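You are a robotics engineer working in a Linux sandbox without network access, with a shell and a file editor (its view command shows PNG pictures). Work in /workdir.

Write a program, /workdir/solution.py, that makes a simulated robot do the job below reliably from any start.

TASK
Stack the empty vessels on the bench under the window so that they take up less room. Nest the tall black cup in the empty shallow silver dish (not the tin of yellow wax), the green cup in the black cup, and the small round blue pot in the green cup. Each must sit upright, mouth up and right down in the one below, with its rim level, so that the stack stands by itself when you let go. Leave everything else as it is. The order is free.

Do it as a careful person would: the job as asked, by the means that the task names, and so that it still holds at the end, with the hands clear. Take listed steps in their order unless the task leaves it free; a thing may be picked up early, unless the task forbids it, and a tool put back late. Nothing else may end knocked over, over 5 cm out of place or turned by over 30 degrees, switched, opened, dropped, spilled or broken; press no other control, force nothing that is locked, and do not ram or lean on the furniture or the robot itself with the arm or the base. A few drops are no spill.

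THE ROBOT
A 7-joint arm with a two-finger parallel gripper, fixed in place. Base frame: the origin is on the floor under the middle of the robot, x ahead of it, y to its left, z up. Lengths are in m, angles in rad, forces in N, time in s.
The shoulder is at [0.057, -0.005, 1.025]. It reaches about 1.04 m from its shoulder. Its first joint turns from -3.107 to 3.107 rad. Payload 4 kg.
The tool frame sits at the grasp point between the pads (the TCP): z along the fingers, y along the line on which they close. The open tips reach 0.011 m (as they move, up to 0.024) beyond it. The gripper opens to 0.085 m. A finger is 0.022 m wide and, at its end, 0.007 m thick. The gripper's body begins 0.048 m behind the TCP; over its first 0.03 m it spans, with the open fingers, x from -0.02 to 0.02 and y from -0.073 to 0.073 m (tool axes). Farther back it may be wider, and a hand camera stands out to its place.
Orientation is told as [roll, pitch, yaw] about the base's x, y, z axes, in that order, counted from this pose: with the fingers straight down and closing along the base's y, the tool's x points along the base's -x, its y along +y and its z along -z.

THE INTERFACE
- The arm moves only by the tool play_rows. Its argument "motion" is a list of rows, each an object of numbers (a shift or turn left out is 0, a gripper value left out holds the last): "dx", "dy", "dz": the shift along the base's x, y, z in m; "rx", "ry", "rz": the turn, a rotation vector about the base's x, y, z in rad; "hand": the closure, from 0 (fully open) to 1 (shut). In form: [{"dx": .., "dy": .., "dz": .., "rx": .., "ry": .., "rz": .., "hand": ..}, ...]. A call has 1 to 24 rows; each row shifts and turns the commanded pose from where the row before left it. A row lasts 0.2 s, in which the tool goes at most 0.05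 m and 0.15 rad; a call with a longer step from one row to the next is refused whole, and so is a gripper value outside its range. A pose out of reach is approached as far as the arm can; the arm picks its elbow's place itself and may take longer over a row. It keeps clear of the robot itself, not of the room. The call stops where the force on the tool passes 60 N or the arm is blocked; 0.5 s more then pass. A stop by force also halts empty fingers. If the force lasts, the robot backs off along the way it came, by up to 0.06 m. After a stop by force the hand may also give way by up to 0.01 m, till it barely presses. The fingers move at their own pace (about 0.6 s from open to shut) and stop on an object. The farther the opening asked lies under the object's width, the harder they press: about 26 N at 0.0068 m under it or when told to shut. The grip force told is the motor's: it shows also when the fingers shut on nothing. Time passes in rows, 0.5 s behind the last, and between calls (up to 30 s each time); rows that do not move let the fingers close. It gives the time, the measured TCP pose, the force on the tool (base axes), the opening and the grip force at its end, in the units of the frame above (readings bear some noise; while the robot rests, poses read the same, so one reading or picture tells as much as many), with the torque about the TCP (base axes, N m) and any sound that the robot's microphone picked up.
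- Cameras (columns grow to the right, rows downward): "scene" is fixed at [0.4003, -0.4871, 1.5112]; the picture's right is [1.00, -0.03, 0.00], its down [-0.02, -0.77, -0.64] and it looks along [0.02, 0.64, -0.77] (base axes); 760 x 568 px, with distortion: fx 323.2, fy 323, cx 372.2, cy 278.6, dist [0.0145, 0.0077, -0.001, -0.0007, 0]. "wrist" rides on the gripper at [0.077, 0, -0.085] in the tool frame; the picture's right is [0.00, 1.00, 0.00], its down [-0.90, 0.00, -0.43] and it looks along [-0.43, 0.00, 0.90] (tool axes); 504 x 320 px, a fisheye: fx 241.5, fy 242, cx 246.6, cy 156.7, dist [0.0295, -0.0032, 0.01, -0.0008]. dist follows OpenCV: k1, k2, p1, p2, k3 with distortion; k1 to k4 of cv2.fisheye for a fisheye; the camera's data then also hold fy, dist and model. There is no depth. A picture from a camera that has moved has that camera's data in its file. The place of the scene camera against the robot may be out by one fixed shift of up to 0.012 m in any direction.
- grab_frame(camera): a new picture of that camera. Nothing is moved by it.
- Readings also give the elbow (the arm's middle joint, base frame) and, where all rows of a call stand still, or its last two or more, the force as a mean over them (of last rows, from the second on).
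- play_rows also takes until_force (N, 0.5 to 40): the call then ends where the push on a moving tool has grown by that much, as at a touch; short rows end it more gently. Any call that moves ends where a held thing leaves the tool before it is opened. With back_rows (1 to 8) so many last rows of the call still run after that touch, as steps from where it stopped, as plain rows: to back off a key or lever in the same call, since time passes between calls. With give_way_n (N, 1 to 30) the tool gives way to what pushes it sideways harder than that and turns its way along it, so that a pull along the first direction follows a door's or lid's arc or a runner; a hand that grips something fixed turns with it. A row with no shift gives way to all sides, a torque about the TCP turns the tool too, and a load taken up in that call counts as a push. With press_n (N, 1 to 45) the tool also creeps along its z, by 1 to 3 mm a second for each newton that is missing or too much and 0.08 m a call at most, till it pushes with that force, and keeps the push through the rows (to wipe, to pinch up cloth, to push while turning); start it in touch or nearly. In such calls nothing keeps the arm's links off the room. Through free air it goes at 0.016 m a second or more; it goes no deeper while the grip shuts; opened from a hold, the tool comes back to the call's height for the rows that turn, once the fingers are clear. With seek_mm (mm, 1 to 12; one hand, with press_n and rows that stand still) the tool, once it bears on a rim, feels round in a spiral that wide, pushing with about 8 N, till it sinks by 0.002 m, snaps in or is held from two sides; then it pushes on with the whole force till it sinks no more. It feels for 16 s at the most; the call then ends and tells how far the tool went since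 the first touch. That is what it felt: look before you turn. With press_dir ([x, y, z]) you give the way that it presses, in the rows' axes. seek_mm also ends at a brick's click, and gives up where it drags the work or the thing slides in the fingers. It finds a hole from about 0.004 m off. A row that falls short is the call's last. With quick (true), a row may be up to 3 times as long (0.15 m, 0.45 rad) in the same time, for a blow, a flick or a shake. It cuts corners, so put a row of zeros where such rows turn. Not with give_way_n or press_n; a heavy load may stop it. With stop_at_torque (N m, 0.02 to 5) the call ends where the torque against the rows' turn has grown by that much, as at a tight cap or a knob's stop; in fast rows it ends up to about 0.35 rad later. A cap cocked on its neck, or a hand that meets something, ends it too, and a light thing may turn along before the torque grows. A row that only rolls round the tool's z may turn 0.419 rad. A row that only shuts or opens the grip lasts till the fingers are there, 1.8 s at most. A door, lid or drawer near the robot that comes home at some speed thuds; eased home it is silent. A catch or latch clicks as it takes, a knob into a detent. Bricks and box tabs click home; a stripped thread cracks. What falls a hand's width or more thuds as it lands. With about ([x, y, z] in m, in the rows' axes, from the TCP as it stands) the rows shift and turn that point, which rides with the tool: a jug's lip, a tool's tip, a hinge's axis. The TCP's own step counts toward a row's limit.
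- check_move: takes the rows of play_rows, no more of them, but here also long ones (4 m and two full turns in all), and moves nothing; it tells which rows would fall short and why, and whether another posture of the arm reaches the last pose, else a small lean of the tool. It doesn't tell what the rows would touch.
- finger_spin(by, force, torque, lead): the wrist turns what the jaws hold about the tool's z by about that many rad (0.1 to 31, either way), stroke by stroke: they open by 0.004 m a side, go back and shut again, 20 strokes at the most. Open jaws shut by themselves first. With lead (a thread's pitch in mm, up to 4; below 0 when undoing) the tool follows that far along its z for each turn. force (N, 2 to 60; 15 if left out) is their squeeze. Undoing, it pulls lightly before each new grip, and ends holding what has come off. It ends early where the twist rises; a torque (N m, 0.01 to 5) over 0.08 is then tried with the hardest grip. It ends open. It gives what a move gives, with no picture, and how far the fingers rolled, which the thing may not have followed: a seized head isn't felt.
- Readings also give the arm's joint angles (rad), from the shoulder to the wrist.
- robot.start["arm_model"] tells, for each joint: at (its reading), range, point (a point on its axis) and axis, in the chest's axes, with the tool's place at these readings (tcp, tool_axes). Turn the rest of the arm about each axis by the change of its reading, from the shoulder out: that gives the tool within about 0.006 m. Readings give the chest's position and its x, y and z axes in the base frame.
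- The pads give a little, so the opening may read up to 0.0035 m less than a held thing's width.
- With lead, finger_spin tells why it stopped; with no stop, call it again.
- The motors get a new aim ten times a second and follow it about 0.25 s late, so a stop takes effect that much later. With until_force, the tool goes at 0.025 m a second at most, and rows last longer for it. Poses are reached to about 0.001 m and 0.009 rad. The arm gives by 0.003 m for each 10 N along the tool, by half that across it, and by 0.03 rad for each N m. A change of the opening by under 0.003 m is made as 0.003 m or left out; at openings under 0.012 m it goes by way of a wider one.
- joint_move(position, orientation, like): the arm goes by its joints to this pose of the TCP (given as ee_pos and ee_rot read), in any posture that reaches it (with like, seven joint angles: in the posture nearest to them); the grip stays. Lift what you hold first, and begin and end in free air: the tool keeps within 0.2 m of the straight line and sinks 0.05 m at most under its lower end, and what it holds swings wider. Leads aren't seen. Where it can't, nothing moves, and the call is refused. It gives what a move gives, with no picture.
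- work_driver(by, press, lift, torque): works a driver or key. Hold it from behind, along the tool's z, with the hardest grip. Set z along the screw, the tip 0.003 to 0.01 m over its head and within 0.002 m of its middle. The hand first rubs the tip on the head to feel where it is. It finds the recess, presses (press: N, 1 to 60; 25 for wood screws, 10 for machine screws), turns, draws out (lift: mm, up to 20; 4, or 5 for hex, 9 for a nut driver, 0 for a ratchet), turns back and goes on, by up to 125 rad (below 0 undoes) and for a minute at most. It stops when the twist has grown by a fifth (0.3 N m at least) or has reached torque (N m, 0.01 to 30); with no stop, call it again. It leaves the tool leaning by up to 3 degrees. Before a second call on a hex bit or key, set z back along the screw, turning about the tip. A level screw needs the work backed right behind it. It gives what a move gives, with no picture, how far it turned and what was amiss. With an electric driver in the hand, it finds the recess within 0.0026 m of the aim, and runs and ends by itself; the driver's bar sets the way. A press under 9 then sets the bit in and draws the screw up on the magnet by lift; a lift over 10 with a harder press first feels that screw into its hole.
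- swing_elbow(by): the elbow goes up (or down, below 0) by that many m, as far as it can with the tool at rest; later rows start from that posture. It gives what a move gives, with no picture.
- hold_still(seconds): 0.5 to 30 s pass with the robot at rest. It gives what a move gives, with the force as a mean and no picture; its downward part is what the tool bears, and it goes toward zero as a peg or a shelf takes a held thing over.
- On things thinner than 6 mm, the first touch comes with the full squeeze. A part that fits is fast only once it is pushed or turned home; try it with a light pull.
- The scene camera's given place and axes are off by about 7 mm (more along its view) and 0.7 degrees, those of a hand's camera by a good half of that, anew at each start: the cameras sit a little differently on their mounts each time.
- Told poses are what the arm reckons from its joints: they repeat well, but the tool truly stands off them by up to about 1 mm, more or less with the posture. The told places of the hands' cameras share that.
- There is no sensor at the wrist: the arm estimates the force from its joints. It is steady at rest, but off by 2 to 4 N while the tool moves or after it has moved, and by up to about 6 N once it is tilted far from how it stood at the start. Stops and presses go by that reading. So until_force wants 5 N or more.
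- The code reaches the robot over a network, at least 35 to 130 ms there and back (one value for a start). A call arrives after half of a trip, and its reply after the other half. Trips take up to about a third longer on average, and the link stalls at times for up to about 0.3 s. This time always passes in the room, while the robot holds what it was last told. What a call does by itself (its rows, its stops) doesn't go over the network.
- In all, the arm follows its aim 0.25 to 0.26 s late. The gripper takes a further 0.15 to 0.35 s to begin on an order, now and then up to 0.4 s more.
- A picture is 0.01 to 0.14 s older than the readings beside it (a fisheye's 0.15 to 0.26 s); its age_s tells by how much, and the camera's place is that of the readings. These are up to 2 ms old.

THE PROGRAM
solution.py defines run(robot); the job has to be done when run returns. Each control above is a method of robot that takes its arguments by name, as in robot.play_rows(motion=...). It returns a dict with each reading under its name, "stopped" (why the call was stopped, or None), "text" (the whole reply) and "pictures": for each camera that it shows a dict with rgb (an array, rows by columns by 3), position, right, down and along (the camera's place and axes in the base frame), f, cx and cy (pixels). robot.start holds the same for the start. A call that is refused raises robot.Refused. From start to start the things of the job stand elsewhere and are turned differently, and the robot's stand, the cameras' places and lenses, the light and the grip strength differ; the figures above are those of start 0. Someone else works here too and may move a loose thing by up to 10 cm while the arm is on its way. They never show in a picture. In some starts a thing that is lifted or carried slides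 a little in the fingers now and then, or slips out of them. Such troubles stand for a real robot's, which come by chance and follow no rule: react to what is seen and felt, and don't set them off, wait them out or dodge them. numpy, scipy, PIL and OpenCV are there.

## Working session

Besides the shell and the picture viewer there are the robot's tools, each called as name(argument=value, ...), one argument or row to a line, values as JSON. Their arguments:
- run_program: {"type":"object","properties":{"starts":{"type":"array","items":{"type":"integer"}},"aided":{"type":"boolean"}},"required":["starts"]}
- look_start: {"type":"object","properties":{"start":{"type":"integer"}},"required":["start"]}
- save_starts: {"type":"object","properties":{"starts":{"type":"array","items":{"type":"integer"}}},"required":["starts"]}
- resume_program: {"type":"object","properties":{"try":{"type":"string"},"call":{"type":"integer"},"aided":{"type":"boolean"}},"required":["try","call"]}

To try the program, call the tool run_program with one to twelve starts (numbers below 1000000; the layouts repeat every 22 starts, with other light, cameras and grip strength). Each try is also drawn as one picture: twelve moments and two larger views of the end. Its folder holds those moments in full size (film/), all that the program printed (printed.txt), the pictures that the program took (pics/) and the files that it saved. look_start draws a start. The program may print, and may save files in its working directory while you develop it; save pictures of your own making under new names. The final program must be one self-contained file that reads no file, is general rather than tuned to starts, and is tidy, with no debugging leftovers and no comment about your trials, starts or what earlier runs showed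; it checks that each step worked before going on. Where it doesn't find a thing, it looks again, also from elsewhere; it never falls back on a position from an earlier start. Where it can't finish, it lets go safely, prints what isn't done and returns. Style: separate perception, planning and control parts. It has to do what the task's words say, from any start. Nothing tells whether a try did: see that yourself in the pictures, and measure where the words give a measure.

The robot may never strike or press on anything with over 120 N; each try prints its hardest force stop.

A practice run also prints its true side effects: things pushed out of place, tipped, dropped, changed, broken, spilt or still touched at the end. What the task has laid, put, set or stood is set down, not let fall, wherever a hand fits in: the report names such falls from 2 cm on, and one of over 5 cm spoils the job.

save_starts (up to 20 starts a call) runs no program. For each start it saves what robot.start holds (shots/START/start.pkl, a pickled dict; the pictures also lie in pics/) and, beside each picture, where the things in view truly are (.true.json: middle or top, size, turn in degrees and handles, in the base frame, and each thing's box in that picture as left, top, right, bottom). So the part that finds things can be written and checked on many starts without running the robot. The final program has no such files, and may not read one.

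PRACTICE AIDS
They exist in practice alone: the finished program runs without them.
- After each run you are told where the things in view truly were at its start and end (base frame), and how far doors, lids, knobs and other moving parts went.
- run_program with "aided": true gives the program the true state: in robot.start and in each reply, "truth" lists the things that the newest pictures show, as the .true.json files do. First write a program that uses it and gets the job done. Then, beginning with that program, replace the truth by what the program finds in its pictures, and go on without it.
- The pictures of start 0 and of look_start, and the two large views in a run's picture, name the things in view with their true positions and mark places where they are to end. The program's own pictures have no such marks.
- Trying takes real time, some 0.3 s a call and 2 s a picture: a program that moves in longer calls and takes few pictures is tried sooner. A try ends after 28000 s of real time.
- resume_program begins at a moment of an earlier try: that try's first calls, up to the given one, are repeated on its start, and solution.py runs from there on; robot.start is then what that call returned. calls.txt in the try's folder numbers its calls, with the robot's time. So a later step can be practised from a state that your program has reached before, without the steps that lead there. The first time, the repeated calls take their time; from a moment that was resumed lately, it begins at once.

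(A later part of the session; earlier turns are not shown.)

run_program(
  starts=[5000,5001,5002,5003,5004,5005,5006,5007,5008,5009,5010,5011],
)

```text
start 5000: the program ran to its end; ended at 102 s after 72 calls; force stops 0; side effects: none; picture: runs/062_start5000/film.png
truly, at the start (base frame, m): mixing cup middle [0.295, 0.394, 0.955], turned -36.0 degrees; hard oil dish middle [0.439, 0.467, 0.918], turned 98.0 degrees; plaster cup middle [0.407, 0.277, 0.945], turned -135.0 degrees; back box middle [0.63, 0.097, 0.923], turned 129.0 degrees; oil brush middle [0.587, 0.318, 0.908], turned -41.0 degrees
truly, at the end (base frame, m): mixing cup middle [0.441, 0.467, 0.959], turned -36.0 degrees; hard oil dish middle [0.439, 0.468, 0.918], turned 98.0 degrees; plaster cup middle [0.441, 0.467, 0.969], turned -113.0 degrees; back box middle [0.439, 0.468, 0.951], turned 99.0 degrees; oil brush middle [0.587, 0.318, 0.908], turned -41.0 degrees; mixer paddle middle [0.269, 0.622, 1.172], turned to 0.0 degrees (shut 0.0, open 360.0); filler mixer speed dial middle [0.387, 0.631, 0.98], turned to 0.0 degrees (shut 0.0, open 150.0)
truly, parts that move: mixer paddle turns from 0 (shut) to 360 (open) degrees: 0 at the start, 0 to 0 on the way, 0 at the end; filler mixer head slides from 0 (shut) to 170 (open) mm: 0 at the start, 0 to 0 on the way, 0 at the end; filler mixer speed dial turns from 0 (shut) to 150 (open) degrees: 0 at the start, 0 to 0 on the way, 0 at the end; glass cleaner spray trigger turns from 0 (shut) to 20 (open) degrees: -0 at the start, -0 to -0 on the way, -0 at the end
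Done: the black cup in the silver dish.
Done: the green cup in the black cup.
Done: the blue pot in the green cup.

start 5001: the program ran to its end; ended at 141 s after 96 calls; force stops 0; side effects: none; picture: runs/062_start5001/film.png
truly, at the start (base frame, m): mixing cup middle [0.375, 0.405, 0.955], turned 110.0 degrees; hard oil dish middle [0.371, 0.023, 0.918], turned -172.0 degrees; plaster cup middle [0.343, -0.259, 0.945], turned 110.0 degrees; back box middle [0.39, -0.418, 0.923], turned -94.0 degrees; mixer paddle middle [0.58, 0.25, 1.172], turned to 0.0 degrees (shut 0.0, open 360.0); filler mixer head middle [0.609, 0.25, 1.394], slid to 0.0 (shut 0.0, open 0.17); filler mixer speed dial middle [0.67, 0.172, 0.98], turned to 0.0 degrees (shut 0.0, open 150.0)
truly, at the end (base frame, m): mixing cup middle [0.371, 0.022, 0.959], turned 147.0 degrees; hard oil dish middle [0.371, 0.024, 0.918], turned -172.0 degrees; plaster cup middle [0.371, 0.021, 0.969], turned 173.0 degrees; back box middle [0.371, 0.025, 0.951], turned -46.0 degrees; oil brush middle [0.59, -0.19, 0.908], turned -86.0 degrees; mixer paddle middle [0.58, 0.25, 1.172], turned to 0.0 degrees (shut 0.0, open 360.0); filler mixer speed dial middle [0.67, 0.172, 0.98], turned to 0.0 degrees (shut 0.0, open 150.0); open wax tin middle [0.75, -0.09, 0.914], turned -90.0 degrees
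truly, parts that move: mixer paddle turns from 0 (shut) to 360 (open) degrees: 0 at the start, 0 to 0 on the way, 0 at the end; filler mixer head slides from 0 (shut) to 170 (open) mm: 0 at the start, 0 to 0 on the way, 0 at the end; filler mixer speed dial turns from 0 (shut) to 150 (open) degrees: 0 at the start, 0 to 0 on the way, 0 at the end; paint shaker timer dial turns from 0 (shut) to 120 (open) degrees: 0 at the start, 0 to 0 on the way, 0 at the end; paint shaker stop button slides from 0 (shut) to 3 (open) mm: -0 at the start, -0 to -0 on the way, -0 at the end; paint shaker start button slides from 0 (shut) to 3 (open) mm: -0 at the start, -0 to -0 on the way, -0 at the end; paint shaker door turns from 0 (shut) to 110 (open) degrees: 0 at the start, 0 to 0 on the way, 0 at the end; glass cleaner spray trigger turns from 0 (shut) to 20 (open) degrees: -0 at the start, -0 to -0 on the way, -0 at the end
Trying again: the fingers missed the black cup.
Done: the black cup in the silver dish.
Done: the green cup in the black cup.
Done: the blue pot in the green cup.

start 5002: the program ran to its end; ended at 100 s after 73 calls; force stops 0; side effects: none; picture: runs/062_start5002/film.png
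truly, at the start (base frame, m): mixing cup middle [0.403, 0.197, 0.955], turned 100.0 degrees; hard oil dish middle [0.565, 0.023, 0.918], turned 96.0 degrees; plaster cup middle [0.483, -0.12, 0.945], turned -7.0 degrees; back box middle [0.474, -0.308, 0.923], turned -129.0 degrees; mixer paddle middle [0.63, 0.25, 1.172], turned to 0.0 degrees (shut 0.0, open 360.0); oil brush middle [0.64, -0.19, 0.908], turned -86.0 degrees; filler mixer head middle [0.659, 0.25, 1.394], slid to 0.0 (shut 0.0, open 0.17)
truly, at the end (base frame, m): mixing cup middle [0.563, 0.023, 0.959], turned 92.0 degrees; hard oil dish middle [0.566, 0.023, 0.918], turned 97.0 degrees; plaster cup middle [0.563, 0.023, 0.969], turned 15.0 degrees; back box middle [0.565, 0.022, 0.951], turned -108.0 degrees; mixer paddle middle [0.63, 0.25, 1.172], turned to 0.0 degrees (shut 0.0, open 360.0); oil brush middle [0.64, -0.19, 0.908], turned -86.0 degrees; filler mixer speed dial middle [0.72, 0.172, 0.98], turned to 0.0 degrees (shut 0.0, open 150.0)
truly, parts that move: mixer paddle turns from 0 (shut) to 360 (open) degrees: 0 at the start, 0 to 0 on the way, 0 at the end; filler mixer head slides from 0 (shut) to 170 (open) mm: 0 at the start, 0 to 0 on the way, 0 at the end; filler mixer speed dial turns from 0 (shut) to 150 (open) degrees: 0 at the start, 0 to 0 on the way, 0 at the end; glass cleaner spray trigger turns from 0 (shut) to 20 (open) degrees: -0 at the start, -0 to -0 on the way, -0 at the end
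Done: the black cup in the silver dish.
Done: the green cup in the black cup.
Done: the blue pot in the green cup.

start 5003: the program ran to its end; ended at 122 s after 81 calls; force stops 0; side effects: none; picture: runs/062_start5003/film.png
truly, at the start (base frame, m): mixing cup middle [0.487, 0.433, 0.955], turned -52.0 degrees; hard oil dish middle [0.356, 0.108, 0.918], turned 17.0 degrees; plaster cup middle [0.463, -0.099, 0.945], turned 175.0 degrees; back box middle [0.357, -0.343, 0.923], turned 62.0 degrees; mixer paddle middle [0.58, 0.25, 1.172], turned to 0.0 degrees (shut 0.0, open 360.0); filler mixer head middle [0.609, 0.25, 1.394], slid to 0.0 (shut 0.0, open 0.17); filler mixer speed dial middle [0.67, 0.172, 0.98], turned to 0.0 degrees (shut 0.0, open 150.0)
truly, at the end (base frame, m): mixing cup middle [0.354, 0.107, 0.959], turned 43.0 degrees; hard oil dish middle [0.356, 0.11, 0.918], turned 17.0 degrees; plaster cup middle [0.354, 0.107, 0.969], turned -137.0 degrees; back box middle [0.352, 0.106, 0.951], turned 78.0 degrees; mixer paddle middle [0.58, 0.25, 1.172], turned to 0.0 degrees (shut 0.0, open 360.0); filler mixer speed dial middle [0.67, 0.172, 0.98], turned to 0.0 degrees (shut 0.0, open 150.0); oil brush middle [0.59, -0.19, 0.908], turned -86.0 degrees; filler mixer head middle [0.609, 0.25, 1.394], slid to 0.0 (shut 0.0, open 0.17)
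truly, parts that move: mixer paddle turns from 0 (shut) to 360 (open) degrees: 0 at the start, 0 to 0 on the way, 0 at the end; filler mixer head slides from 0 (shut) to 170 (open) mm: 0 at the start, 0 to 0 on the way, 0 at the end; filler mixer speed dial turns from 0 (shut) to 150 (open) degrees: 0 at the start, 0 to 0 on the way, 0 at the end; paint shaker timer dial turns from 0 (shut) to 120 (open) degrees: 0 at the start, 0 to 0 on the way, 0 at the end; paint shaker door turns from 0 (shut) to 110 (open) degrees: 0 at the start, 0 to 0 on the way, 0 at the end; paint shaker stop button slides from 0 (shut) to 3 (open) mm: -0 at the start, -0 to -0 on the way, -0 at the end; paint shaker start button slides from 0 (shut) to 3 (open) mm: -0 at the start, -0 to -0 on the way, -0 at the end; glass cleaner spray trigger turns from 0 (shut) to 20 (open) degrees: -0 at the start, -0 to -0 on the way, -0 at the end
Done: the black cup in the silver dish.
Done: the green cup in the black cup.
Done: the blue pot in the green cup.

start 5004: the program ran to its end; ended at 92 s after 72 calls; force stops 0; side effects: none; picture: runs/062_start5004/film.png
truly, at the start (base frame, m): mixing cup middle [0.301, 0.399, 0.955], turned -160.0 degrees; hard oil dish middle [0.392, 0.247, 0.918], turned 17.0 degrees; plaster cup middle [0.469, 0.115, 0.945], turned -122.0 degrees; back box middle [0.542, -0.086, 0.923], turned 158.0 degrees; oil brush middle [0.552, 0.283, 0.908], turned -41.0 degrees; mixer paddle middle [0.233, 0.587, 1.172], turned to 0.0 degrees (shut 0.0, open 360.0)
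truly, at the end (base frame, m): mixing cup middle [0.396, 0.244, 0.959], turned -180.0 degrees; hard oil dish middle [0.393, 0.246, 0.918], turned 18.0 degrees; plaster cup middle [0.395, 0.244, 0.969], turned -103.0 degrees; back box middle [0.392, 0.246, 0.951], turned -153.0 degrees; oil brush middle [0.552, 0.283, 0.908], turned -41.0 degrees; wax sponge middle [0.707, 0.127, 0.916]; mixer paddle middle [0.233, 0.587, 1.172], turned to 0.0 degrees (shut 0.0, open 360.0); filler mixer speed dial middle [0.352, 0.595, 0.98], turned to 0.0 degrees (shut 0.0, open 150.0)
truly, parts that move: mixer paddle turns from 0 (shut) to 360 (open) degrees: 0 at the start, 0 to 0 on the way, 0 at the end; filler mixer head slides from 0 (shut) to 170 (open) mm: 0 at the start, 0 to 0 on the way, 0 at the end; filler mixer speed dial turns from 0 (shut) to 150 (open) degrees: 0 at the start, 0 to 0 on the way, 0 at the end; glass cleaner spray trigger turns from 0 (shut) to 20 (open) degrees: -0 at the start, -0 to -0 on the way, -0 at the end
Done: the black cup in the silver dish.
Done: the green cup in the black cup.
Done: the blue pot in the green cup.

start 5005: the program ran to its end; ended at 228 s after 153 calls; force stops 0; side effects: beaker tipped; picture: runs/062_start5005/film.png
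truly, at the start (base frame, m): mixing cup middle [0.355, 0.257, 0.955], turned -95.0 degrees; hard oil dish middle [0.487, 0.051, 0.918], turned -109.0 degrees; plaster cup middle [0.425, -0.217, 0.945], turned 83.0 degrees; back box middle [0.363, -0.424, 0.923], turned -80.0 degrees; mixer paddle middle [0.58, 0.25, 1.172], turned to 0.0 degrees (shut 0.0, open 360.0); filler mixer head middle [0.609, 0.25, 1.394], slid to 0.0 (shut 0.0, open 0.17); filler mixer speed dial middle [0.67, 0.172, 0.98], turned to 0.0 degrees (shut 0.0, open 150.0); oil brush middle [0.59, -0.19, 0.908], turned -86.0 degrees
truly, at the end (base frame, m): mixing cup middle [0.336, 0.072, 0.95], turned -49.0 degrees; hard oil dish middle [0.487, 0.051, 0.918], turned -109.0 degrees; plaster cup middle [0.425, -0.217, 0.945], turned 83.0 degrees; back box middle [0.363, -0.424, 0.923], turned -80.0 degrees; oil brush middle [0.59, -0.19, 0.908], turned -86.0 degrees
truly, parts that move: mixer paddle turns from 0 (shut) to 360 (open) degrees: 0 at the start, 0 to 0 on the way, 0 at the end; filler mixer head slides from 0 (shut) to 170 (open) mm: 0 at the start, 0 to 0 on the way, 0 at the end; filler mixer speed dial turns from 0 (shut) to 150 (open) degrees: 0 at the start, 0 to 0 on the way, 0 at the end
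Trying again: the black cup is not where it was.
Trying again: stopped in row 7: the held thing left the tool; the commanded pose is now the measured one.
Stopping: can't make out the black cup.
Not done: the black cup in the silver dish.
Not done: the green cup in the black cup.
Not done: the blue pot in the green cup.

start 5006: the program ran to its end; ended at 95 s after 70 calls; force stops 0; side effects: none; picture: runs/062_start5006/film.png
truly, at the start (base frame, m): mixing cup middle [0.306, 0.388, 0.955], turned 80.0 degrees; hard oil dish middle [0.395, 0.225, 0.918], turned 21.0 degrees; plaster cup middle [0.547, 0.13, 0.945], turned 30.0 degrees; back box middle [0.692, 0.058, 0.923], turned 147.0 degrees
truly, at the end (base frame, m): mixing cup middle [0.397, 0.223, 0.959], turned 56.0 degrees; hard oil dish middle [0.395, 0.225, 0.918], turned 21.0 degrees; plaster cup middle [0.397, 0.223, 0.969], turned 56.0 degrees; back box middle [0.396, 0.228, 0.951], turned 174.0 degrees; oil brush middle [0.587, 0.318, 0.908], turned -41.0 degrees
truly, parts that move: mixer paddle turns from 0 (shut) to 360 (open) degrees: 0 at the start, 0 to 0 on the way, 0 at the end; filler mixer head slides from 0 (shut) to 170 (open) mm: 0 at the start, 0 to 0 on the way, 0 at the end; glass cleaner spray trigger turns from 0 (shut) to 20 (open) degrees: -0 at the start, -0 to -0 on the way, -0 at the end; filler mixer speed dial turns from 0 (shut) to 150 (open) degrees: 0 at the start, 0 to 0 on the way, 0 at the end
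Done: the black cup in the silver dish.
Done: the green cup in the black cup.
Done: the blue pot in the green cup.

start 5007: the program ran to its end; ended at 102 s after 71 calls; force stops 0; side effects: none; picture: runs/062_start5007/film.png
truly, at the start (base frame, m): mixing cup middle [0.438, 0.232, 0.955], turned 112.0 degrees; hard oil dish middle [0.413, 0.009, 0.918], turned -22.0 degrees; plaster cup middle [0.52, -0.289, 0.945], turned 7.0 degrees; back box middle [0.525, -0.456, 0.923], turned 28.0 degrees
truly, at the end (base frame, m): mixing cup middle [0.413, 0.005, 0.959], turned 133.0 degrees; hard oil dish middle [0.414, 0.009, 0.918], turned -22.0 degrees; plaster cup middle [0.414, 0.005, 0.969], turned 30.0 degrees; back box middle [0.417, 0.003, 0.951], turned 131.0 degrees; oil brush middle [0.64, -0.19, 0.908], turned -86.0 degrees; mixer paddle middle [0.63, 0.25, 1.172], turned to 0.0 degrees (shut 0.0, open 360.0); filler mixer speed dial middle [0.72, 0.172, 0.98], turned to 0.0 degrees (shut 0.0, open 150.0)
truly, parts that move: mixer paddle turns from 0 (shut) to 360 (open) degrees: 0 at the start, 0 to 0 on the way, 0 at the end; filler mixer head slides from 0 (shut) to 170 (open) mm: 0 at the start, 0 to 0 on the way, 0 at the end; filler mixer speed dial turns from 0 (shut) to 150 (open) degrees: 0 at the start, 0 to 0 on the way, 0 at the end; glass cleaner spray trigger turns from 0 (shut) to 20 (open) degrees: -0 at the start, -0 to -0 on the way, -0 at the end
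Done: the black cup in the silver dish.
Done: the green cup in the black cup.
Done: the blue pot in the green cup.

start 5008: the program ran to its end; ended at 117 s after 87 calls; force stops 0; side effects: none; picture: runs/062_start5008/film.png
truly, at the start (base frame, m): mixing cup middle [0.443, 0.177, 0.955], turned -10.0 degrees; hard oil dish middle [0.574, 0.01, 0.918], turned -73.0 degrees; plaster cup middle [0.437, -0.173, 0.945], turned 131.0 degrees; back box middle [0.395, -0.383, 0.923], turned 1.0 degrees; oil brush middle [0.64, -0.24, 0.908], turned -86.0 degrees; wax sponge middle [0.64, -0.46, 0.916]
truly, at the end (base frame, m): mixing cup middle [0.574, 0.008, 0.959], turned 6.0 degrees; hard oil dish middle [0.574, 0.01, 0.918], turned -73.0 degrees; plaster cup middle [0.573, 0.008, 0.969], turned 160.0 degrees; back box middle [0.573, 0.008, 0.951], turned 14.0 degrees; mixer paddle middle [0.63, 0.2, 1.172], turned to 0.0 degrees (shut 0.0, open 360.0); filler mixer speed dial middle [0.72, 0.122, 0.98], turned to 0.0 degrees (shut 0.0, open 150.0); oil brush middle [0.64, -0.24, 0.908], turned -86.0 degrees
truly, parts that move: mixer paddle turns from 0 (shut) to 360 (open) degrees: 0 at the start, 0 to 0 on the way, 0 at the end; filler mixer head slides from 0 (shut) to 170 (open) mm: 0 at the start, 0 to 0 on the way, 0 at the end; filler mixer speed dial turns from 0 (shut) to 150 (open) degrees: 0 at the start, 0 to 0 on the way, 0 at the end; glass cleaner spray trigger turns from 0 (shut) to 20 (open) degrees: -0 at the start, -0 to -0 on the way, -0 at the end
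Trying again: the fingers missed the blue pot.
Done: the black cup in the silver dish.
Done: the green cup in the black cup.
Done: the blue pot in the green cup.

start 5009: the program ran to its end; ended at 150 s after 114 calls; force stops 0; side effects: none; picture: runs/062_start5009/film.png
truly, at the start (base frame, m): mixing cup middle [0.432, 0.136, 0.955], turned -97.0 degrees; hard oil dish middle [0.464, 0.0, 0.918], turned -180.0 degrees; plaster cup middle [0.418, -0.196, 0.945], turned -73.0 degrees; back box middle [0.472, -0.473, 0.923], turned -25.0 degrees; mixer paddle middle [0.63, 0.2, 1.172], turned to 0.0 degrees (shut 0.0, open 360.0); filler mixer head middle [0.659, 0.2, 1.394], slid to 0.0 (shut 0.0, open 0.17); filler mixer speed dial middle [0.72, 0.122, 0.98], turned to 0.0 degrees (shut 0.0, open 150.0)
truly, at the end (base frame, m): mixing cup middle [0.463, -0.003, 0.959], turned -104.0 degrees; hard oil dish middle [0.464, 0.0, 0.918], turned -180.0 degrees; plaster cup middle [0.463, -0.002, 0.969], turned -79.0 degrees; back box middle [0.466, -0.001, 0.951], turned 32.0 degrees; mixer paddle middle [0.63, 0.2, 1.172], turned to 0.0 degrees (shut 0.0, open 360.0); oil brush middle [0.64, -0.24, 0.908], turned -86.0 degrees; filler mixer speed dial middle [0.72, 0.122, 0.98], turned to 0.0 degrees (shut 0.0, open 150.0)
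truly, parts that move: mixer paddle turns from 0 (shut) to 360 (open) degrees: 0 at the start, 0 to 0 on the way, 0 at the end; filler mixer head slides from 0 (shut) to 170 (open) mm: 0 at the start, 0 to 0 on the way, 0 at the end; filler mixer speed dial turns from 0 (shut) to 150 (open) degrees: 0 at the start, 0 to 0 on the way, 0 at the end; glass cleaner spray trigger turns from 0 (shut) to 20 (open) degrees: -0 at the start, -0 to -0 on the way, -0 at the end
Trying again: the green cup slid to the finger tips.
Trying again: stopped in row 6: the held thing left the tool; the commanded pose is now the measured one.
Trying again: stopped in row 10: the held thing left the tool; the commanded pose is now the measured one.
Done: the black cup in the silver dish.
Done: the green cup in the black cup.
Done: the blue pot in the green cup.

start 5010: the program ran to its end; ended at 131 s after 100 calls; force stops 0; side effects: none; picture: runs/062_start5010/film.png
truly, at the start (base frame, m): mixing cup middle [0.416, 0.446, 0.955], turned 173.0 degrees; hard oil dish middle [0.361, 0.061, 0.918], turned -40.0 degrees; plaster cup middle [0.374, -0.193, 0.945], turned 56.0 degrees; back box middle [0.322, -0.368, 0.923], turned 4.0 degrees; mixer paddle middle [0.58, 0.25, 1.172], turned to 0.0 degrees (shut 0.0, open 360.0); oil brush middle [0.59, -0.19, 0.908], turned -86.0 degrees; filler mixer head middle [0.609, 0.25, 1.394], slid to 0.0 (shut 0.0, open 0.17); filler mixer speed dial middle [0.67, 0.172, 0.98], turned to 0.0 degrees (shut 0.0, open 150.0)
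truly, at the end (base frame, m): mixing cup middle [0.364, 0.063, 0.959], turned -121.0 degrees; hard oil dish middle [0.362, 0.063, 0.918], turned -40.0 degrees; plaster cup middle [0.363, 0.064, 0.969], turned 110.0 degrees; back box middle [0.362, 0.061, 0.951], turned 63.0 degrees; mixer paddle middle [0.58, 0.25, 1.172], turned to 0.0 degrees (shut 0.0, open 360.0); filler mixer speed dial middle [0.67, 0.172, 0.98], turned to 0.0 degrees (shut 0.0, open 150.0); oil brush middle [0.59, -0.19, 0.908], turned -86.0 degrees; open wax tin middle [0.75, -0.081, 0.914], turned -90.0 degrees
truly, parts that move: mixer paddle turns from 0 (shut) to 360 (open) degrees: 0 at the start, 0 to 0 on the way, 0 at the end; filler mixer head slides from 0 (shut) to 170 (open) mm: 0 at the start, 0 to 0 on the way, 0 at the end; filler mixer speed dial turns from 0 (shut) to 150 (open) degrees: 0 at the start, 0 to 0 on the way, 0 at the end; paint shaker timer dial turns from 0 (shut) to 120 (open) degrees: 0 at the start, 0 to 0 on the way, 0 at the end; paint shaker stop button slides from 0 (shut) to 3 (open) mm: -0 at the start, -0 to -0 on the way, -0 at the end; paint shaker start button slides from 0 (shut) to 3 (open) mm: -0 at the start, -0 to -0 on the way, -0 at the end; paint shaker door turns from 0 (shut) to 110 (open) degrees: 0 at the start, 0 to 0 on the way, 0 at the end; glass cleaner spray trigger turns from 0 (shut) to 20 (open) degrees: -0 at the start, -0 to -0 on the way, -0 at the end
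Trying again: the fingers missed the black cup.
Done: the black cup in the silver dish.
Done: the green cup in the black cup.
Done: the blue pot in the green cup.

start 5011: the program ran to its end; ended at 106 s after 76 calls; force stops 0; side effects: none; picture: runs/062_start5011/film.png
truly, at the start (base frame, m): mixing cup middle [0.278, 0.291, 0.955], turned 137.0 degrees; hard oil dish middle [0.429, 0.445, 0.918], turned 175.0 degrees; plaster cup middle [0.473, 0.175, 0.945], turned -168.0 degrees; back box middle [0.614, 0.094, 0.923], turned 54.0 degrees
truly, at the end (base frame, m): mixing cup middle [0.431, 0.444, 0.959], turned 137.0 degrees; hard oil dish middle [0.429, 0.445, 0.918], turned 175.0 degrees; plaster cup middle [0.431, 0.443, 0.969], turned -120.0 degrees; back box middle [0.429, 0.445, 0.951], turned 92.0 degrees; mixer paddle middle [0.304, 0.587, 1.172], turned to 0.0 degrees (shut 0.0, open 360.0); oil brush middle [0.622, 0.283, 0.908], turned -41.0 degrees; filler mixer speed dial middle [0.423, 0.595, 0.98], turned to 0.0 degrees (shut 0.0, open 150.0)
truly, parts that move: mixer paddle turns from 0 (shut) to 360 (open) degrees: 0 at the start, 0 to 0 on the way, 0 at the end; filler mixer head slides from 0 (shut) to 170 (open) mm: 0 at the start, 0 to 0 on the way, 0 at the end; filler mixer speed dial turns from 0 (shut) to 150 (open) degrees: 0 at the start, 0 to 0 on the way, 0 at the end; glass cleaner spray trigger turns from 0 (shut) to 20 (open) degrees: -0 at the start, -0 to -0 on the way, -0 at the end
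Done: the black cup in the silver dish.
Done: the green cup in the black cup.
Done: the blue pot in the green cup.
```

run_program(
  starts=[5012,5013,5014,5015,5016,5017,5018,5019,5020,5021,5022,5023],
)

```text
start 5012: the program ran to its end; ended at 113 s after 86 calls; force stops 0; side effects: none; picture: runs/063_start5012/film.png
truly, at the start (base frame, m): mixing cup middle [0.458, 0.201, 0.955], turned -83.0 degrees; hard oil dish middle [0.526, 0.036, 0.918], turned 63.0 degrees; plaster cup middle [0.55, -0.199, 0.945], turned 50.0 degrees; back box middle [0.555, -0.348, 0.923], turned 81.0 degrees
truly, at the end (base frame, m): mixing cup middle [0.526, 0.034, 0.959], turned -98.0 degrees; hard oil dish middle [0.526, 0.036, 0.918], turned 63.0 degrees; plaster cup middle [0.526, 0.034, 0.969], turned 56.0 degrees; back box middle [0.527, 0.034, 0.951], turned 117.0 degrees; mixer paddle middle [0.68, 0.25, 1.172], turned to 0.0 degrees (shut 0.0, open 360.0); oil brush middle [0.69, -0.19, 0.908], turned -86.0 degrees; filler mixer speed dial middle [0.77, 0.172, 0.98], turned to 0.0 degrees (shut 0.0, open 150.0)
truly, parts that move: mixer paddle turns from 0 (shut) to 360 (open) degrees: 0 at the start, 0 to 0 on the way, 0 at the end; filler mixer speed dial turns from 0 (shut) to 150 (open) degrees: 0 at the start, 0 to 0 on the way, 0 at the end; glass cleaner spray trigger turns from 0 (shut) to 20 (open) degrees: -0 at the start, -0 to -0 on the way, -0 at the end
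Trying again: the fingers missed the green cup.
Done: the black cup in the silver dish.
Done: the green cup in the black cup.
Done: the blue pot in the green cup.

start 5013: the program ran to its end; ended at 99 s after 73 calls; force stops 0; side effects: none; picture: runs/063_start5013/film.png
truly, at the start (base frame, m): mixing cup middle [0.349, 0.297, 0.955], turned -139.0 degrees; hard oil dish middle [0.493, 0.044, 0.918], turned -41.0 degrees; plaster cup middle [0.455, -0.161, 0.945], turned 111.0 degrees; back box middle [0.342, -0.294, 0.923], turned 162.0 degrees; oil brush middle [0.59, -0.19, 0.908], turned -86.0 degrees; mixer paddle middle [0.58, 0.25, 1.172], turned to 0.0 degrees (shut 0.0, open 360.0)
truly, at the end (base frame, m): mixing cup middle [0.492, 0.045, 0.959], turned -151.0 degrees; hard oil dish middle [0.494, 0.044, 0.918], turned -41.0 degrees; plaster cup middle [0.492, 0.045, 0.969], turned 131.0 degrees; back box middle [0.494, 0.046, 0.951], turned -142.0 degrees; mixer paddle middle [0.58, 0.25, 1.172], turned to 0.0 degrees (shut 0.0, open 360.0); oil brush middle [0.59, -0.19, 0.908], turned -86.0 degrees; filler mixer speed dial middle [0.67, 0.172, 0.98], turned to 0.0 degrees (shut 0.0, open 150.0); open wax tin middle [0.75, -0.135, 0.914], turned -90.0 degrees
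truly, parts that move: mixer paddle turns from 0 (shut) to 360 (open) degrees: 0 at the start, 0 to 0 on the way, 0 at the end; filler mixer head slides from 0 (shut) to 170 (open) mm: 0 at the start, 0 to 0 on the way, 0 at the end; filler mixer speed dial turns from 0 (shut) to 150 (open) degrees: 0 at the start, 0 to 0 on the way, 0 at the end; paint shaker stop button slides from 0 (shut) to 3 (open) mm: -0 at the start, -0 to -0 on the way, -0 at the end
Done: the black cup in the silver dish.
Done: the green cup in the black cup.
Done: the blue pot in the green cup.

start 5014: the program ran to its end; ended at 124 s after 84 calls; force stops 0; side effects: none; picture: runs/063_start5014/film.png
truly, at the start (base frame, m): mixing cup middle [0.107, 0.576, 0.955], turned -70.0 degrees; hard oil dish middle [0.269, 0.392, 0.918], turned -90.0 degrees; plaster cup middle [0.457, 0.332, 0.945], turned -113.0 degrees; back box middle [0.6, 0.141, 0.923], turned 172.0 degrees; oil brush middle [0.587, 0.389, 0.908], turned -41.0 degrees; wax sponge middle [0.742, 0.233, 0.916]
truly, at the end (base frame, m): mixing cup middle [0.273, 0.388, 0.959], turned -11.0 degrees; hard oil dish middle [0.271, 0.391, 0.918], turned -90.0 degrees; plaster cup middle [0.273, 0.388, 0.969], turned -88.0 degrees; back box middle [0.272, 0.393, 0.951], turned -149.0 degrees; oil brush middle [0.587, 0.389, 0.908], turned -41.0 degrees; mixer paddle middle [0.269, 0.693, 1.172], turned to 0.0 degrees (shut 0.0, open 360.0)
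truly, parts that move: mixer paddle turns from 0 (shut) to 360 (open) degrees: 0 at the start, 0 to 0 on the way, 0 at the end; filler mixer speed dial turns from 0 (shut) to 150 (open) degrees: 0 at the start, 0 to 0 on the way, 0 at the end; filler mixer head slides from 0 (shut) to 170 (open) mm: 0 at the start, 0 to 0 on the way, 0 at the end; paint shaker stop button slides from 0 (shut) to 3 (open) mm: -0 at the start, -0 to -0 on the way, -0 at the end; paint shaker timer dial turns from 0 (shut) to 120 (open) degrees: 0 at the start, 0 to 0 on the way, 0 at the end; glass cleaner spray trigger turns from 0 (shut) to 20 (open) degrees: -0 at the start, -0 to -0 on the way, -0 at the end
Trying again: the fingers met the rim of the black cup.
Done: the black cup in the silver dish.
Done: the green cup in the black cup.
Done: the blue pot in the green cup.

start 5015: the program ran to its end; ended at 118 s after 82 calls; force stops 0; side effects: none; picture: runs/063_start5015/film.png
truly, at the start (base frame, m): mixing cup middle [0.146, 0.495, 0.955], turned 107.0 degrees; hard oil dish middle [0.372, 0.354, 0.918], turned -124.0 degrees; plaster cup middle [0.446, 0.214, 0.945], turned 92.0 degrees; back box middle [0.646, -0.003, 0.923], turned 123.0 degrees; mixer paddle middle [0.339, 0.622, 1.172], turned to 0.0 degrees (shut 0.0, open 360.0); filler mixer head middle [0.36, 0.643, 1.394], slid to 0.0 (shut 0.0, open 0.17)
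truly, at the end (base frame, m): mixing cup middle [0.37, 0.354, 0.959], turned 98.0 degrees; hard oil dish middle [0.372, 0.354, 0.918], turned -124.0 degrees; plaster cup middle [0.37, 0.355, 0.969], turned 123.0 degrees; back box middle [0.369, 0.354, 0.951], turned 111.0 degrees; mixer paddle middle [0.339, 0.622, 1.172], turned to 0.0 degrees (shut 0.0, open 360.0); oil brush middle [0.658, 0.318, 0.908], turned -41.0 degrees
truly, parts that move: mixer paddle turns from 0 (shut) to 360 (open) degrees: 0 at the start, 0 to 0 on the way, 0 at the end; filler mixer head slides from 0 (shut) to 170 (open) mm: 0 at the start, 0 to 0 on the way, 0 at the end; filler mixer speed dial turns from 0 (shut) to 150 (open) degrees: 0 at the start, 0 to 0 on the way, 0 at the end; paint shaker stop button slides from 0 (shut) to 3 (open) mm: -0 at the start, -0 to -0 on the way, -0 at the end
Done: the black cup in the silver dish.
Done: the green cup in the black cup.
Done: the blue pot in the green cup.

start 5016: the program ran to its end; ended at 107 s after 78 calls; force stops 0; side effects: none; picture: runs/063_start5016/film.png
truly, at the start (base frame, m): mixing cup middle [0.403, 0.228, 0.955], turned -121.0 degrees; hard oil dish middle [0.527, -0.022, 0.918], turned 0.0 degrees; plaster cup middle [0.412, -0.215, 0.945], turned -74.0 degrees; back box middle [0.375, -0.348, 0.923], turned -123.0 degrees; oil brush middle [0.64, -0.24, 0.908], turned -86.0 degrees; wax sponge middle [0.64, -0.46, 0.916]
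truly, at the end (base frame, m): mixing cup middle [0.526, -0.023, 0.959], turned -135.0 degrees; hard oil dish middle [0.527, -0.021, 0.918], turned 0.0 degrees; plaster cup middle [0.526, -0.022, 0.969], turned -32.0 degrees; back box middle [0.527, -0.019, 0.951], turned -114.0 degrees; mixer paddle middle [0.63, 0.2, 1.172], turned to 0.0 degrees (shut 0.0, open 360.0); oil brush middle [0.64, -0.24, 0.908], turned -86.0 degrees; filler mixer speed dial middle [0.72, 0.122, 0.98], turned to 0.0 degrees (shut 0.0, open 150.0)
truly, parts that move: mixer paddle turns from 0 (shut) to 360 (open) degrees: 0 at the start, 0 to 0 on the way, 0 at the end; filler mixer head slides from 0 (shut) to 170 (open) mm: 0 at the start, 0 to 0 on the way, 0 at the end; filler mixer speed dial turns from 0 (shut) to 150 (open) degrees: 0 at the start, 0 to 0 on the way, 0 at the end; paint shaker stop button slides from 0 (shut) to 3 (open) mm: -0 at the start, -0 to -0 on the way, -0 at the end; glass cleaner spray trigger turns from 0 (shut) to 20 (open) degrees: -0 at the start, -0 to -0 on the way, -0 at the end
Done: the black cup in the silver dish.
Done: the green cup in the black cup.
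Done: the blue pot in the green cup.

start 5017: the program ran to its end; ended at 112 s after 83 calls; force stops 0; side effects: none; picture: runs/063_start5017/film.png
truly, at the start (base frame, m): mixing cup middle [0.31, 0.424, 0.955], turned -114.0 degrees; hard oil dish middle [0.247, 0.279, 0.918], turned -46.0 degrees; plaster cup middle [0.433, 0.127, 0.945], turned -121.0 degrees; back box middle [0.585, -0.018, 0.923], turned -47.0 degrees; wax sponge middle [0.672, 0.163, 0.916]
truly, at the end (base frame, m): mixing cup middle [0.251, 0.276, 0.959], turned -121.0 degrees; hard oil dish middle [0.249, 0.278, 0.918], turned -47.0 degrees; plaster cup middle [0.251, 0.277, 0.969], turned -69.0 degrees; back box middle [0.248, 0.282, 0.951], turned 4.0 degrees; oil brush middle [0.516, 0.318, 0.908], turned -41.0 degrees; filler mixer speed dial middle [0.317, 0.631, 0.98], turned to 0.0 degrees (shut 0.0, open 150.0)
truly, parts that move: mixer paddle turns from 0 (shut) to 360 (open) degrees: 0 at the start, 0 to 0 on the way, 0 at the end; filler mixer speed dial turns from 0 (shut) to 150 (open) degrees: 0 at the start, 0 to 0 on the way, 0 at the end; glass cleaner spray trigger turns from 0 (shut) to 20 (open) degrees: -0 at the start, -0 to -0 on the way, -0 at the end
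Done: the black cup in the silver dish.
Done: the green cup in the black cup.
Done: the blue pot in the green cup.

start 5018: the program ran to its end; ended at 96 s after 69 calls; force stops 0; side effects: none; picture: runs/063_start5018/film.png
truly, at the start (base frame, m): mixing cup middle [0.359, 0.295, 0.955], turned 42.0 degrees; hard oil dish middle [0.467, 0.404, 0.918], turned -31.0 degrees; plaster cup middle [0.67, 0.116, 0.945], turned 40.0 degrees; back box middle [0.689, -0.028, 0.923], turned 105.0 degrees
truly, at the end (base frame, m): mixing cup middle [0.466, 0.404, 0.959], turned 43.0 degrees; hard oil dish middle [0.467, 0.405, 0.918], turned -30.0 degrees; plaster cup middle [0.466, 0.404, 0.969], turned 68.0 degrees; back box middle [0.466, 0.403, 0.951], turned 154.0 degrees; oil brush middle [0.658, 0.318, 0.908], turned -41.0 degrees; mixer paddle middle [0.339, 0.622, 1.172], turned to 0.0 degrees (shut 0.0, open 360.0)
truly, parts that move: mixer paddle turns from 0 (shut) to 360 (open) degrees: 0 at the start, 0 to 0 on the way, 0 at the end; filler mixer speed dial turns from 0 (shut) to 150 (open) degrees: 0 at the start, 0 to 0 on the way, 0 at the end; glass cleaner spray trigger turns from 0 (shut) to 20 (open) degrees: -0 at the start, -0 to -0 on the way, -0 at the end; filler mixer head slides from 0 (shut) to 170 (open) mm: 0 at the start, 0 to 0 on the way, 0 at the end
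Done: the black cup in the silver dish.
Done: the green cup in the black cup.
Done: the blue pot in the green cup.

start 5019: the program ran to its end; ended at 114 s after 79 calls; force stops 0; side effects: none; picture: runs/063_start5019/film.png
truly, at the start (base frame, m): mixing cup middle [0.421, 0.371, 0.955], turned 135.0 degrees; hard oil dish middle [0.384, 0.112, 0.918], turned 8.0 degrees; plaster cup middle [0.432, -0.053, 0.945], turned -73.0 degrees; back box middle [0.379, -0.276, 0.923], turned -153.0 degrees; mixer paddle middle [0.63, 0.3, 1.172], turned to 0.0 degrees (shut 0.0, open 360.0); filler mixer head middle [0.659, 0.3, 1.394], slid to 0.0 (shut 0.0, open 0.17); filler mixer speed dial middle [0.72, 0.222, 0.98], turned to 0.0 degrees (shut 0.0, open 150.0); oil brush middle [0.64, -0.14, 0.908], turned -86.0 degrees
truly, at the end (base frame, m): mixing cup middle [0.386, 0.111, 0.959], turned -10.0 degrees; hard oil dish middle [0.384, 0.113, 0.918], turned 8.0 degrees; plaster cup middle [0.386, 0.111, 0.969], turned -35.0 degrees; back box middle [0.386, 0.111, 0.951], turned -101.0 degrees; mixer paddle middle [0.63, 0.3, 1.172], turned to 0.0 degrees (shut 0.0, open 360.0); oil brush middle [0.64, -0.14, 0.908], turned -86.0 degrees; filler mixer speed dial middle [0.72, 0.222, 0.98], turned to 0.0 degrees (shut 0.0, open 150.0)
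truly, parts that move: mixer paddle turns from 0 (shut) to 360 (open) degrees: 0 at the start, 0 to 0 on the way, 0 at the end; filler mixer head slides from 0 (shut) to 170 (open) mm: 0 at the start, 0 to 0 on the way, 0 at the end; filler mixer speed dial turns from 0 (shut) to 150 (open) degrees: 0 at the start, 0 to 0 on the way, 0 at the end; paint shaker timer dial turns from 0 (shut) to 120 (open) degrees: 0 at the start, 0 to 0 on the way, 0 at the end; paint shaker stop button slides from 0 (shut) to 3 (open) mm: -0 at the start, -0 to -0 on the way, -0 at the end; paint shaker start button slides from 0 (shut) to 3 (open) mm: -0 at the start, -0 to -0 on the way, -0 at the end; glass cleaner spray trigger turns from 0 (shut) to 20 (open) degrees: -0 at the start, -0 to -0 on the way, -0 at the end
Done: the black cup in the silver dish.
Done: the green cup in the black cup.
Done: the blue pot in the green cup.

start 5020: the program ran to its end; ended at 141 s after 101 calls; force stops 0; side effects: none; picture: runs/063_start5020/film.png
truly, at the start (base frame, m): mixing cup middle [0.061, 0.641, 0.955], turned 131.0 degrees; hard oil dish middle [0.354, 0.329, 0.918], turned 165.0 degrees; plaster cup middle [0.503, 0.243, 0.945], turned -47.0 degrees; back box middle [0.576, 0.071, 0.923], turned 60.0 degrees; mixer paddle middle [0.339, 0.622, 1.172], turned to 0.0 degrees (shut 0.0, open 360.0)
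truly, at the end (base frame, m): mixing cup middle [0.353, 0.331, 0.959], turned 119.0 degrees; hard oil dish middle [0.351, 0.331, 0.918], turned 165.0 degrees; plaster cup middle [0.353, 0.331, 0.969], turned -10.0 degrees; back box middle [0.353, 0.331, 0.951], turned 95.0 degrees; mixer paddle middle [0.339, 0.622, 1.172], turned to 0.0 degrees (shut 0.0, open 360.0); oil brush middle [0.658, 0.318, 0.908], turned -41.0 degrees
truly, parts that move: mixer paddle turns from 0 (shut) to 360 (open) degrees: 0 at the start, 0 to 0 on the way, 0 at the end; filler mixer head slides from 0 (shut) to 170 (open) mm: 0 at the start, 0 to 0 on the way, 0 at the end; filler mixer speed dial turns from 0 (shut) to 150 (open) degrees: 0 at the start, 0 to 0 on the way, 0 at the end; paint shaker timer dial turns from 0 (shut) to 120 (open) degrees: 0 at the start, 0 to 0 on the way, 0 at the end; paint shaker stop button slides from 0 (shut) to 3 (open) mm: -0 at the start, -0 to -0 on the way, -0 at the end; paint shaker start button slides from 0 (shut) to 3 (open) mm: -0 at the start, -0 to -0 on the way, -0 at the end; paint shaker door turns from 0 (shut) to 110 (open) degrees: 0 at the start, 0 to 0 on the way, 0 at the end
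Done: the black cup in the silver dish.
Done: the green cup in the black cup.
Done: the blue pot in the green cup.

start 5021: the program ran to its end; ended at 128 s after 100 calls; force stops 0; side effects: none; picture: runs/063_start5021/film.png
truly, at the start (base frame, m): mixing cup middle [0.406, 0.197, 0.955], turned -31.0 degrees; hard oil dish middle [0.611, 0.111, 0.918], turned -6.0 degrees; plaster cup middle [0.475, -0.105, 0.945], turned 24.0 degrees; back box middle [0.438, -0.387, 0.923], turned -19.0 degrees; mixer paddle middle [0.63, 0.3, 1.172], turned to 0.0 degrees (shut 0.0, open 360.0); filler mixer head middle [0.659, 0.3, 1.394], slid to 0.0 (shut 0.0, open 0.17)
truly, at the end (base frame, m): mixing cup middle [0.616, 0.104, 0.959], turned -43.0 degrees; hard oil dish middle [0.615, 0.106, 0.918], turned -6.0 degrees; plaster cup middle [0.617, 0.104, 0.969], turned 60.0 degrees; back box middle [0.617, 0.105, 0.951], turned 47.0 degrees; oil brush middle [0.64, -0.14, 0.908], turned -86.0 degrees; mixer paddle middle [0.63, 0.3, 1.172], turned to 0.0 degrees (shut 0.0, open 360.0); filler mixer speed dial middle [0.72, 0.222, 0.98], turned to 0.0 degrees (shut 0.0, open 150.0)
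truly, parts that move: mixer paddle turns from 0 (shut) to 360 (open) degrees: 0 at the start, 0 to 0 on the way, 0 at the end; filler mixer head slides from 0 (shut) to 170 (open) mm: 0 at the start, 0 to 0 on the way, 0 at the end; filler mixer speed dial turns from 0 (shut) to 150 (open) degrees: 0 at the start, 0 to 0 on the way, 0 at the end; glass cleaner spray trigger turns from 0 (shut) to 20 (open) degrees: -0 at the start, -0 to -0 on the way, -0 at the end
Trying again: the blue pot slid to the finger tips.
Trying again: stopped in row 5: the held thing left the tool; the commanded pose is now the measured one.
Done: the black cup in the silver dish.
Done: the green cup in the black cup.
Done: the blue pot in the green cup.

start 5022: the program ran to its end; ended at 124 s after 90 calls; force stops 0; side effects: none; picture: runs/063_start5022/film.png
truly, at the start (base frame, m): mixing cup middle [0.295, 0.394, 0.955], turned -36.0 degrees; hard oil dish middle [0.439, 0.467, 0.918], turned 98.0 degrees; plaster cup middle [0.407, 0.277, 0.945], turned -135.0 degrees; back box middle [0.63, 0.097, 0.923], turned 129.0 degrees; mixer paddle middle [0.269, 0.622, 1.172], turned to 0.0 degrees (shut 0.0, open 360.0); filler mixer head middle [0.289, 0.643, 1.394], slid to 0.0 (shut 0.0, open 0.17)
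truly, at the end (base frame, m): mixing cup middle [0.438, 0.467, 0.959], turned -47.0 degrees; hard oil dish middle [0.439, 0.468, 0.918], turned 98.0 degrees; plaster cup middle [0.438, 0.467, 0.969], turned -124.0 degrees; back box middle [0.438, 0.469, 0.951], turned 169.0 degrees; oil brush middle [0.587, 0.318, 0.908], turned -41.0 degrees; mixer paddle middle [0.269, 0.622, 1.172], turned to 0.0 degrees (shut 0.0, open 360.0); filler mixer speed dial middle [0.387, 0.631, 0.98], turned to 0.0 degrees (shut 0.0, open 150.0)
truly, parts that move: mixer paddle turns from 0 (shut) to 360 (open) degrees: 0 at the start, 0 to 0 on the way, 0 at the end; filler mixer head slides from 0 (shut) to 170 (open) mm: 0 at the start, 0 to 0 on the way, 0 at the end; filler mixer speed dial turns from 0 (shut) to 150 (open) degrees: 0 at the start, 0 to 0 on the way, 0 at the end; glass cleaner spray trigger turns from 0 (shut) to 20 (open) degrees: -0 at the start, -0 to -0 on the way, -0 at the end
Done: the black cup in the silver dish.
Done: the green cup in the black cup.
Done: the blue pot in the green cup.

start 5023: the program ran to its end; ended at 108 s after 77 calls; force stops 0; side effects: none; picture: runs/063_start5023/film.png
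truly, at the start (base frame, m): mixing cup middle [0.375, 0.405, 0.955], turned 110.0 degrees; hard oil dish middle [0.371, 0.023, 0.918], turned -172.0 degrees; plaster cup middle [0.343, -0.259, 0.945], turned 110.0 degrees; back box middle [0.39, -0.418, 0.923], turned -94.0 degrees; oil brush middle [0.59, -0.19, 0.908], turned -86.0 degrees; wax sponge middle [0.59, -0.41, 0.916]
truly, at the end (base frame, m): mixing cup middle [0.371, 0.023, 0.959], turned -29.0 degrees; hard oil dish middle [0.371, 0.023, 0.918], turned -172.0 degrees; plaster cup middle [0.371, 0.023, 0.969], turned 151.0 degrees; back box middle [0.368, 0.026, 0.951], turned -116.0 degrees; mixer paddle middle [0.58, 0.25, 1.172], turned to 0.0 degrees (shut 0.0, open 360.0); oil brush middle [0.59, -0.19, 0.908], turned -86.0 degrees; filler mixer speed dial middle [0.67, 0.172, 0.98], turned to 0.0 degrees (shut 0.0, open 150.0); open wax tin middle [0.75, -0.09, 0.914], turned -90.0 degrees
truly, parts that move: mixer paddle turns from 0 (shut) to 360 (open) degrees: 0 at the start, 0 to 0 on the way, 0 at the end; filler mixer head slides from 0 (shut) to 170 (open) mm: 0 at the start, 0 to 0 on the way, 0 at the end; filler mixer speed dial turns from 0 (shut) to 150 (open) degrees: 0 at the start, 0 to 0 on the way, 0 at the end; paint shaker timer dial turns from 0 (shut) to 120 (open) degrees: 0 at the start, 0 to 0 on the way, 0 at the end; paint shaker stop button slides from 0 (shut) to 3 (open) mm: -0 at the start, -0 to -0 on the way, -0 at the end; paint shaker start button slides from 0 (shut) to 3 (open) mm: -0 at the start, -0 to -0 on the way, -0 at the end; paint shaker door turns from 0 (shut) to 110 (open) degrees: 0 at the start, 0 to 0 on the way, 0 at the end;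 glass cleaner spray trigger turns from 0 (shut) to 20 (open) degrees: -0 at the start, -0 to -0 on the way, -0 at the end
Done: the black cup in the silver dish.
Done: the green cup in the black cup.
Done: the blue pot in the green cup.
```

View /workdir/runs/062_start5005/film.png

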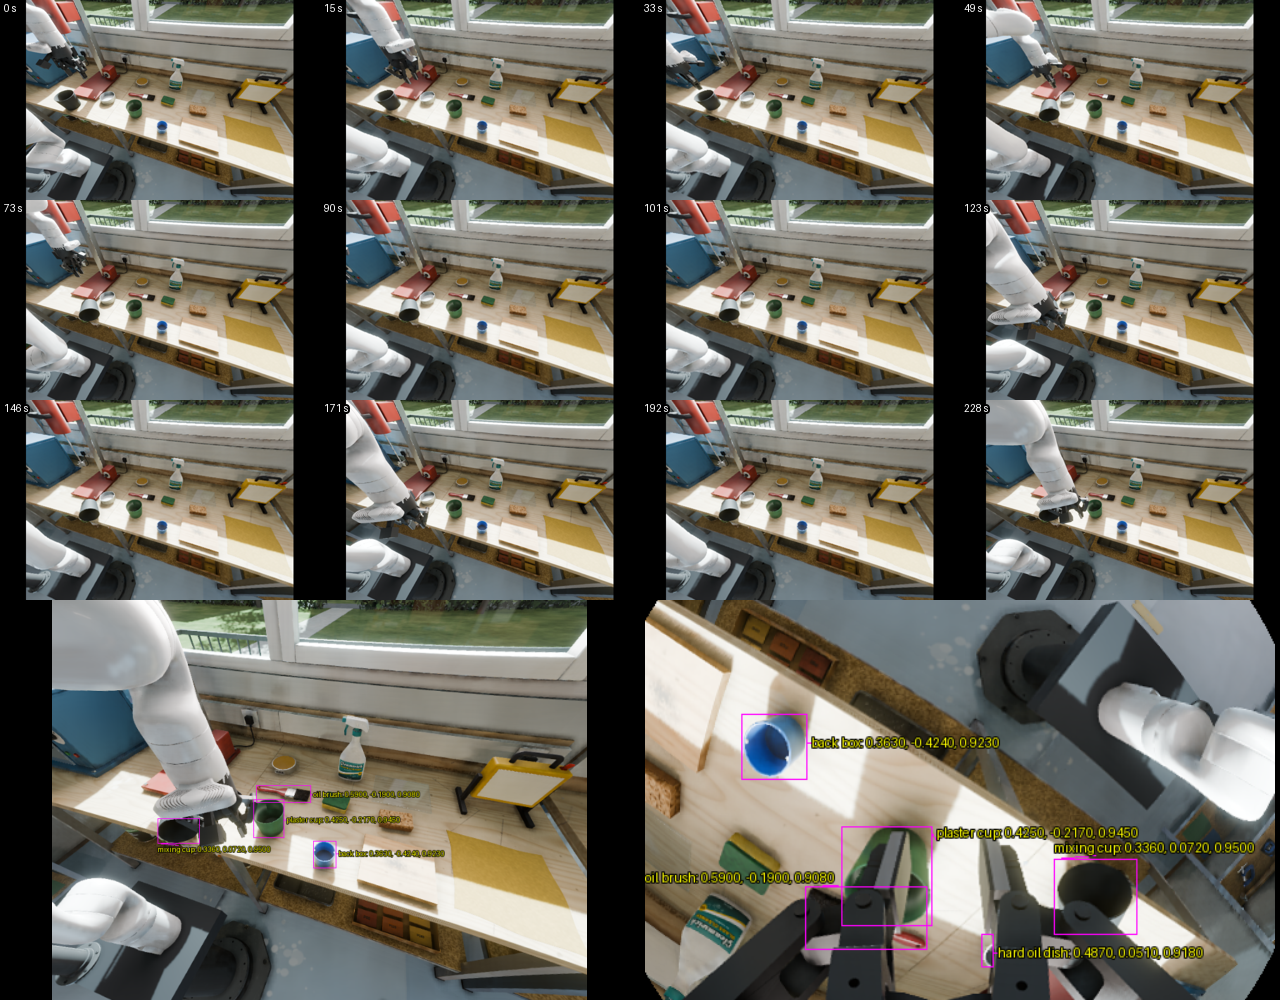

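```bash
cd /workdir && sed -n 20,153p runs/062_start5005/calls.txt | awk '{printf "%s:%s%s ", $1,$2,($4=="grab_frame"?"P":($4=="play_rows"?"":$4))}'; echo; ls runs/062_start5005/pics | grep png | sed 's/.png//; s/_wrist//' | tr '\n' ' '
```

```text
20:34.9 21:34.9P 22:35.8 23:36.5 24:38.1 25:38.2P 26:39.2 27:39.5P 28:40.3 29:42.2 30:43.3 31:44.3 32:44.4P 33:46.2 34:47.4 35:48.5 36:50.1hold_still 37:51.1 38:52.1 39:52.1P 40:53.4 41:56.6 42:56.6P 43:58.0 44:58.1P 45:60.1joint_move 46:68.9 47:69.0P 48:72.6 49:72.7P 50:72.8P 51:75.0 52:76.0 53:76.1P 54:76.9 55:77.0P 56:79.1joint_move 57:81.7 58:82.5 59:82.6P 60:84.7 61:84.7P 62:86.0 63:86.0P 64:87.3 65:87.3P 66:88.6 67:88.6P 68:89.8 69:89.9P 70:91.3 71:91.4P 72:95.9 73:96.0P 74:97.2 75:101.3joint_move 76:112.8 77:112.8P 78:113.8check_move 79:119.6 80:119.7P 81:122.3 82:122.4P 83:122.5P 84:124.5 85:126.1 86:126.2P 87:129.0joint_move 88:129.9 89:130.8 90:130.8P 91:132.8 92:132.9P 93:134.2 94:134.2P 95:135.4 96:135.5P 97:136.8 98:136.8P 99:138.8 100:138.9P 101:140.1 102:140.2P 103:143.7 104:143.8P 105:145.8 106:149.7joint_move 107:160.6 108:160.7P 109:161.7check_move 110:167.5 111:167.6P 112:171.2 113:171.3P 114:171.4P 115:173.4 116:175.1 117:175.2P 118:177.6joint_move 119:178.6 120:179.4 121:179.5P 122:180.8 123:180.9P 124:182.1 125:182.2P 126:183.4 127:183.5P 128:185.5 129:185.5P 130:186.9 131:186.9P 132:188.2 133:188.2P 134:192.2 135:192.3P 136:193.7 137:198.5joint_move 138:209.3 139:209.4P 140:210.4check_move 141:215.4 142:215.5P 143:219.1 144:219.2P 145:220.5 146:220.6P 147:221.6 148:221.7P 149:224.6 150:224.7P 151:225.5 152:226.2 153:227.7 
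000_scene 000 001_scene 006 008 011 013 015 017 020 023 025 030 032 038 046 050 052 056 058 059_scene 062 064 069 072 074 076 078 081 083 086 092 096 098 099_scene 102 107 109 111 113 115 118 120 122 128 131 134 135_scene 138 142 145 147 149 151 153 155 158 163 166 168 171 173 175 
```

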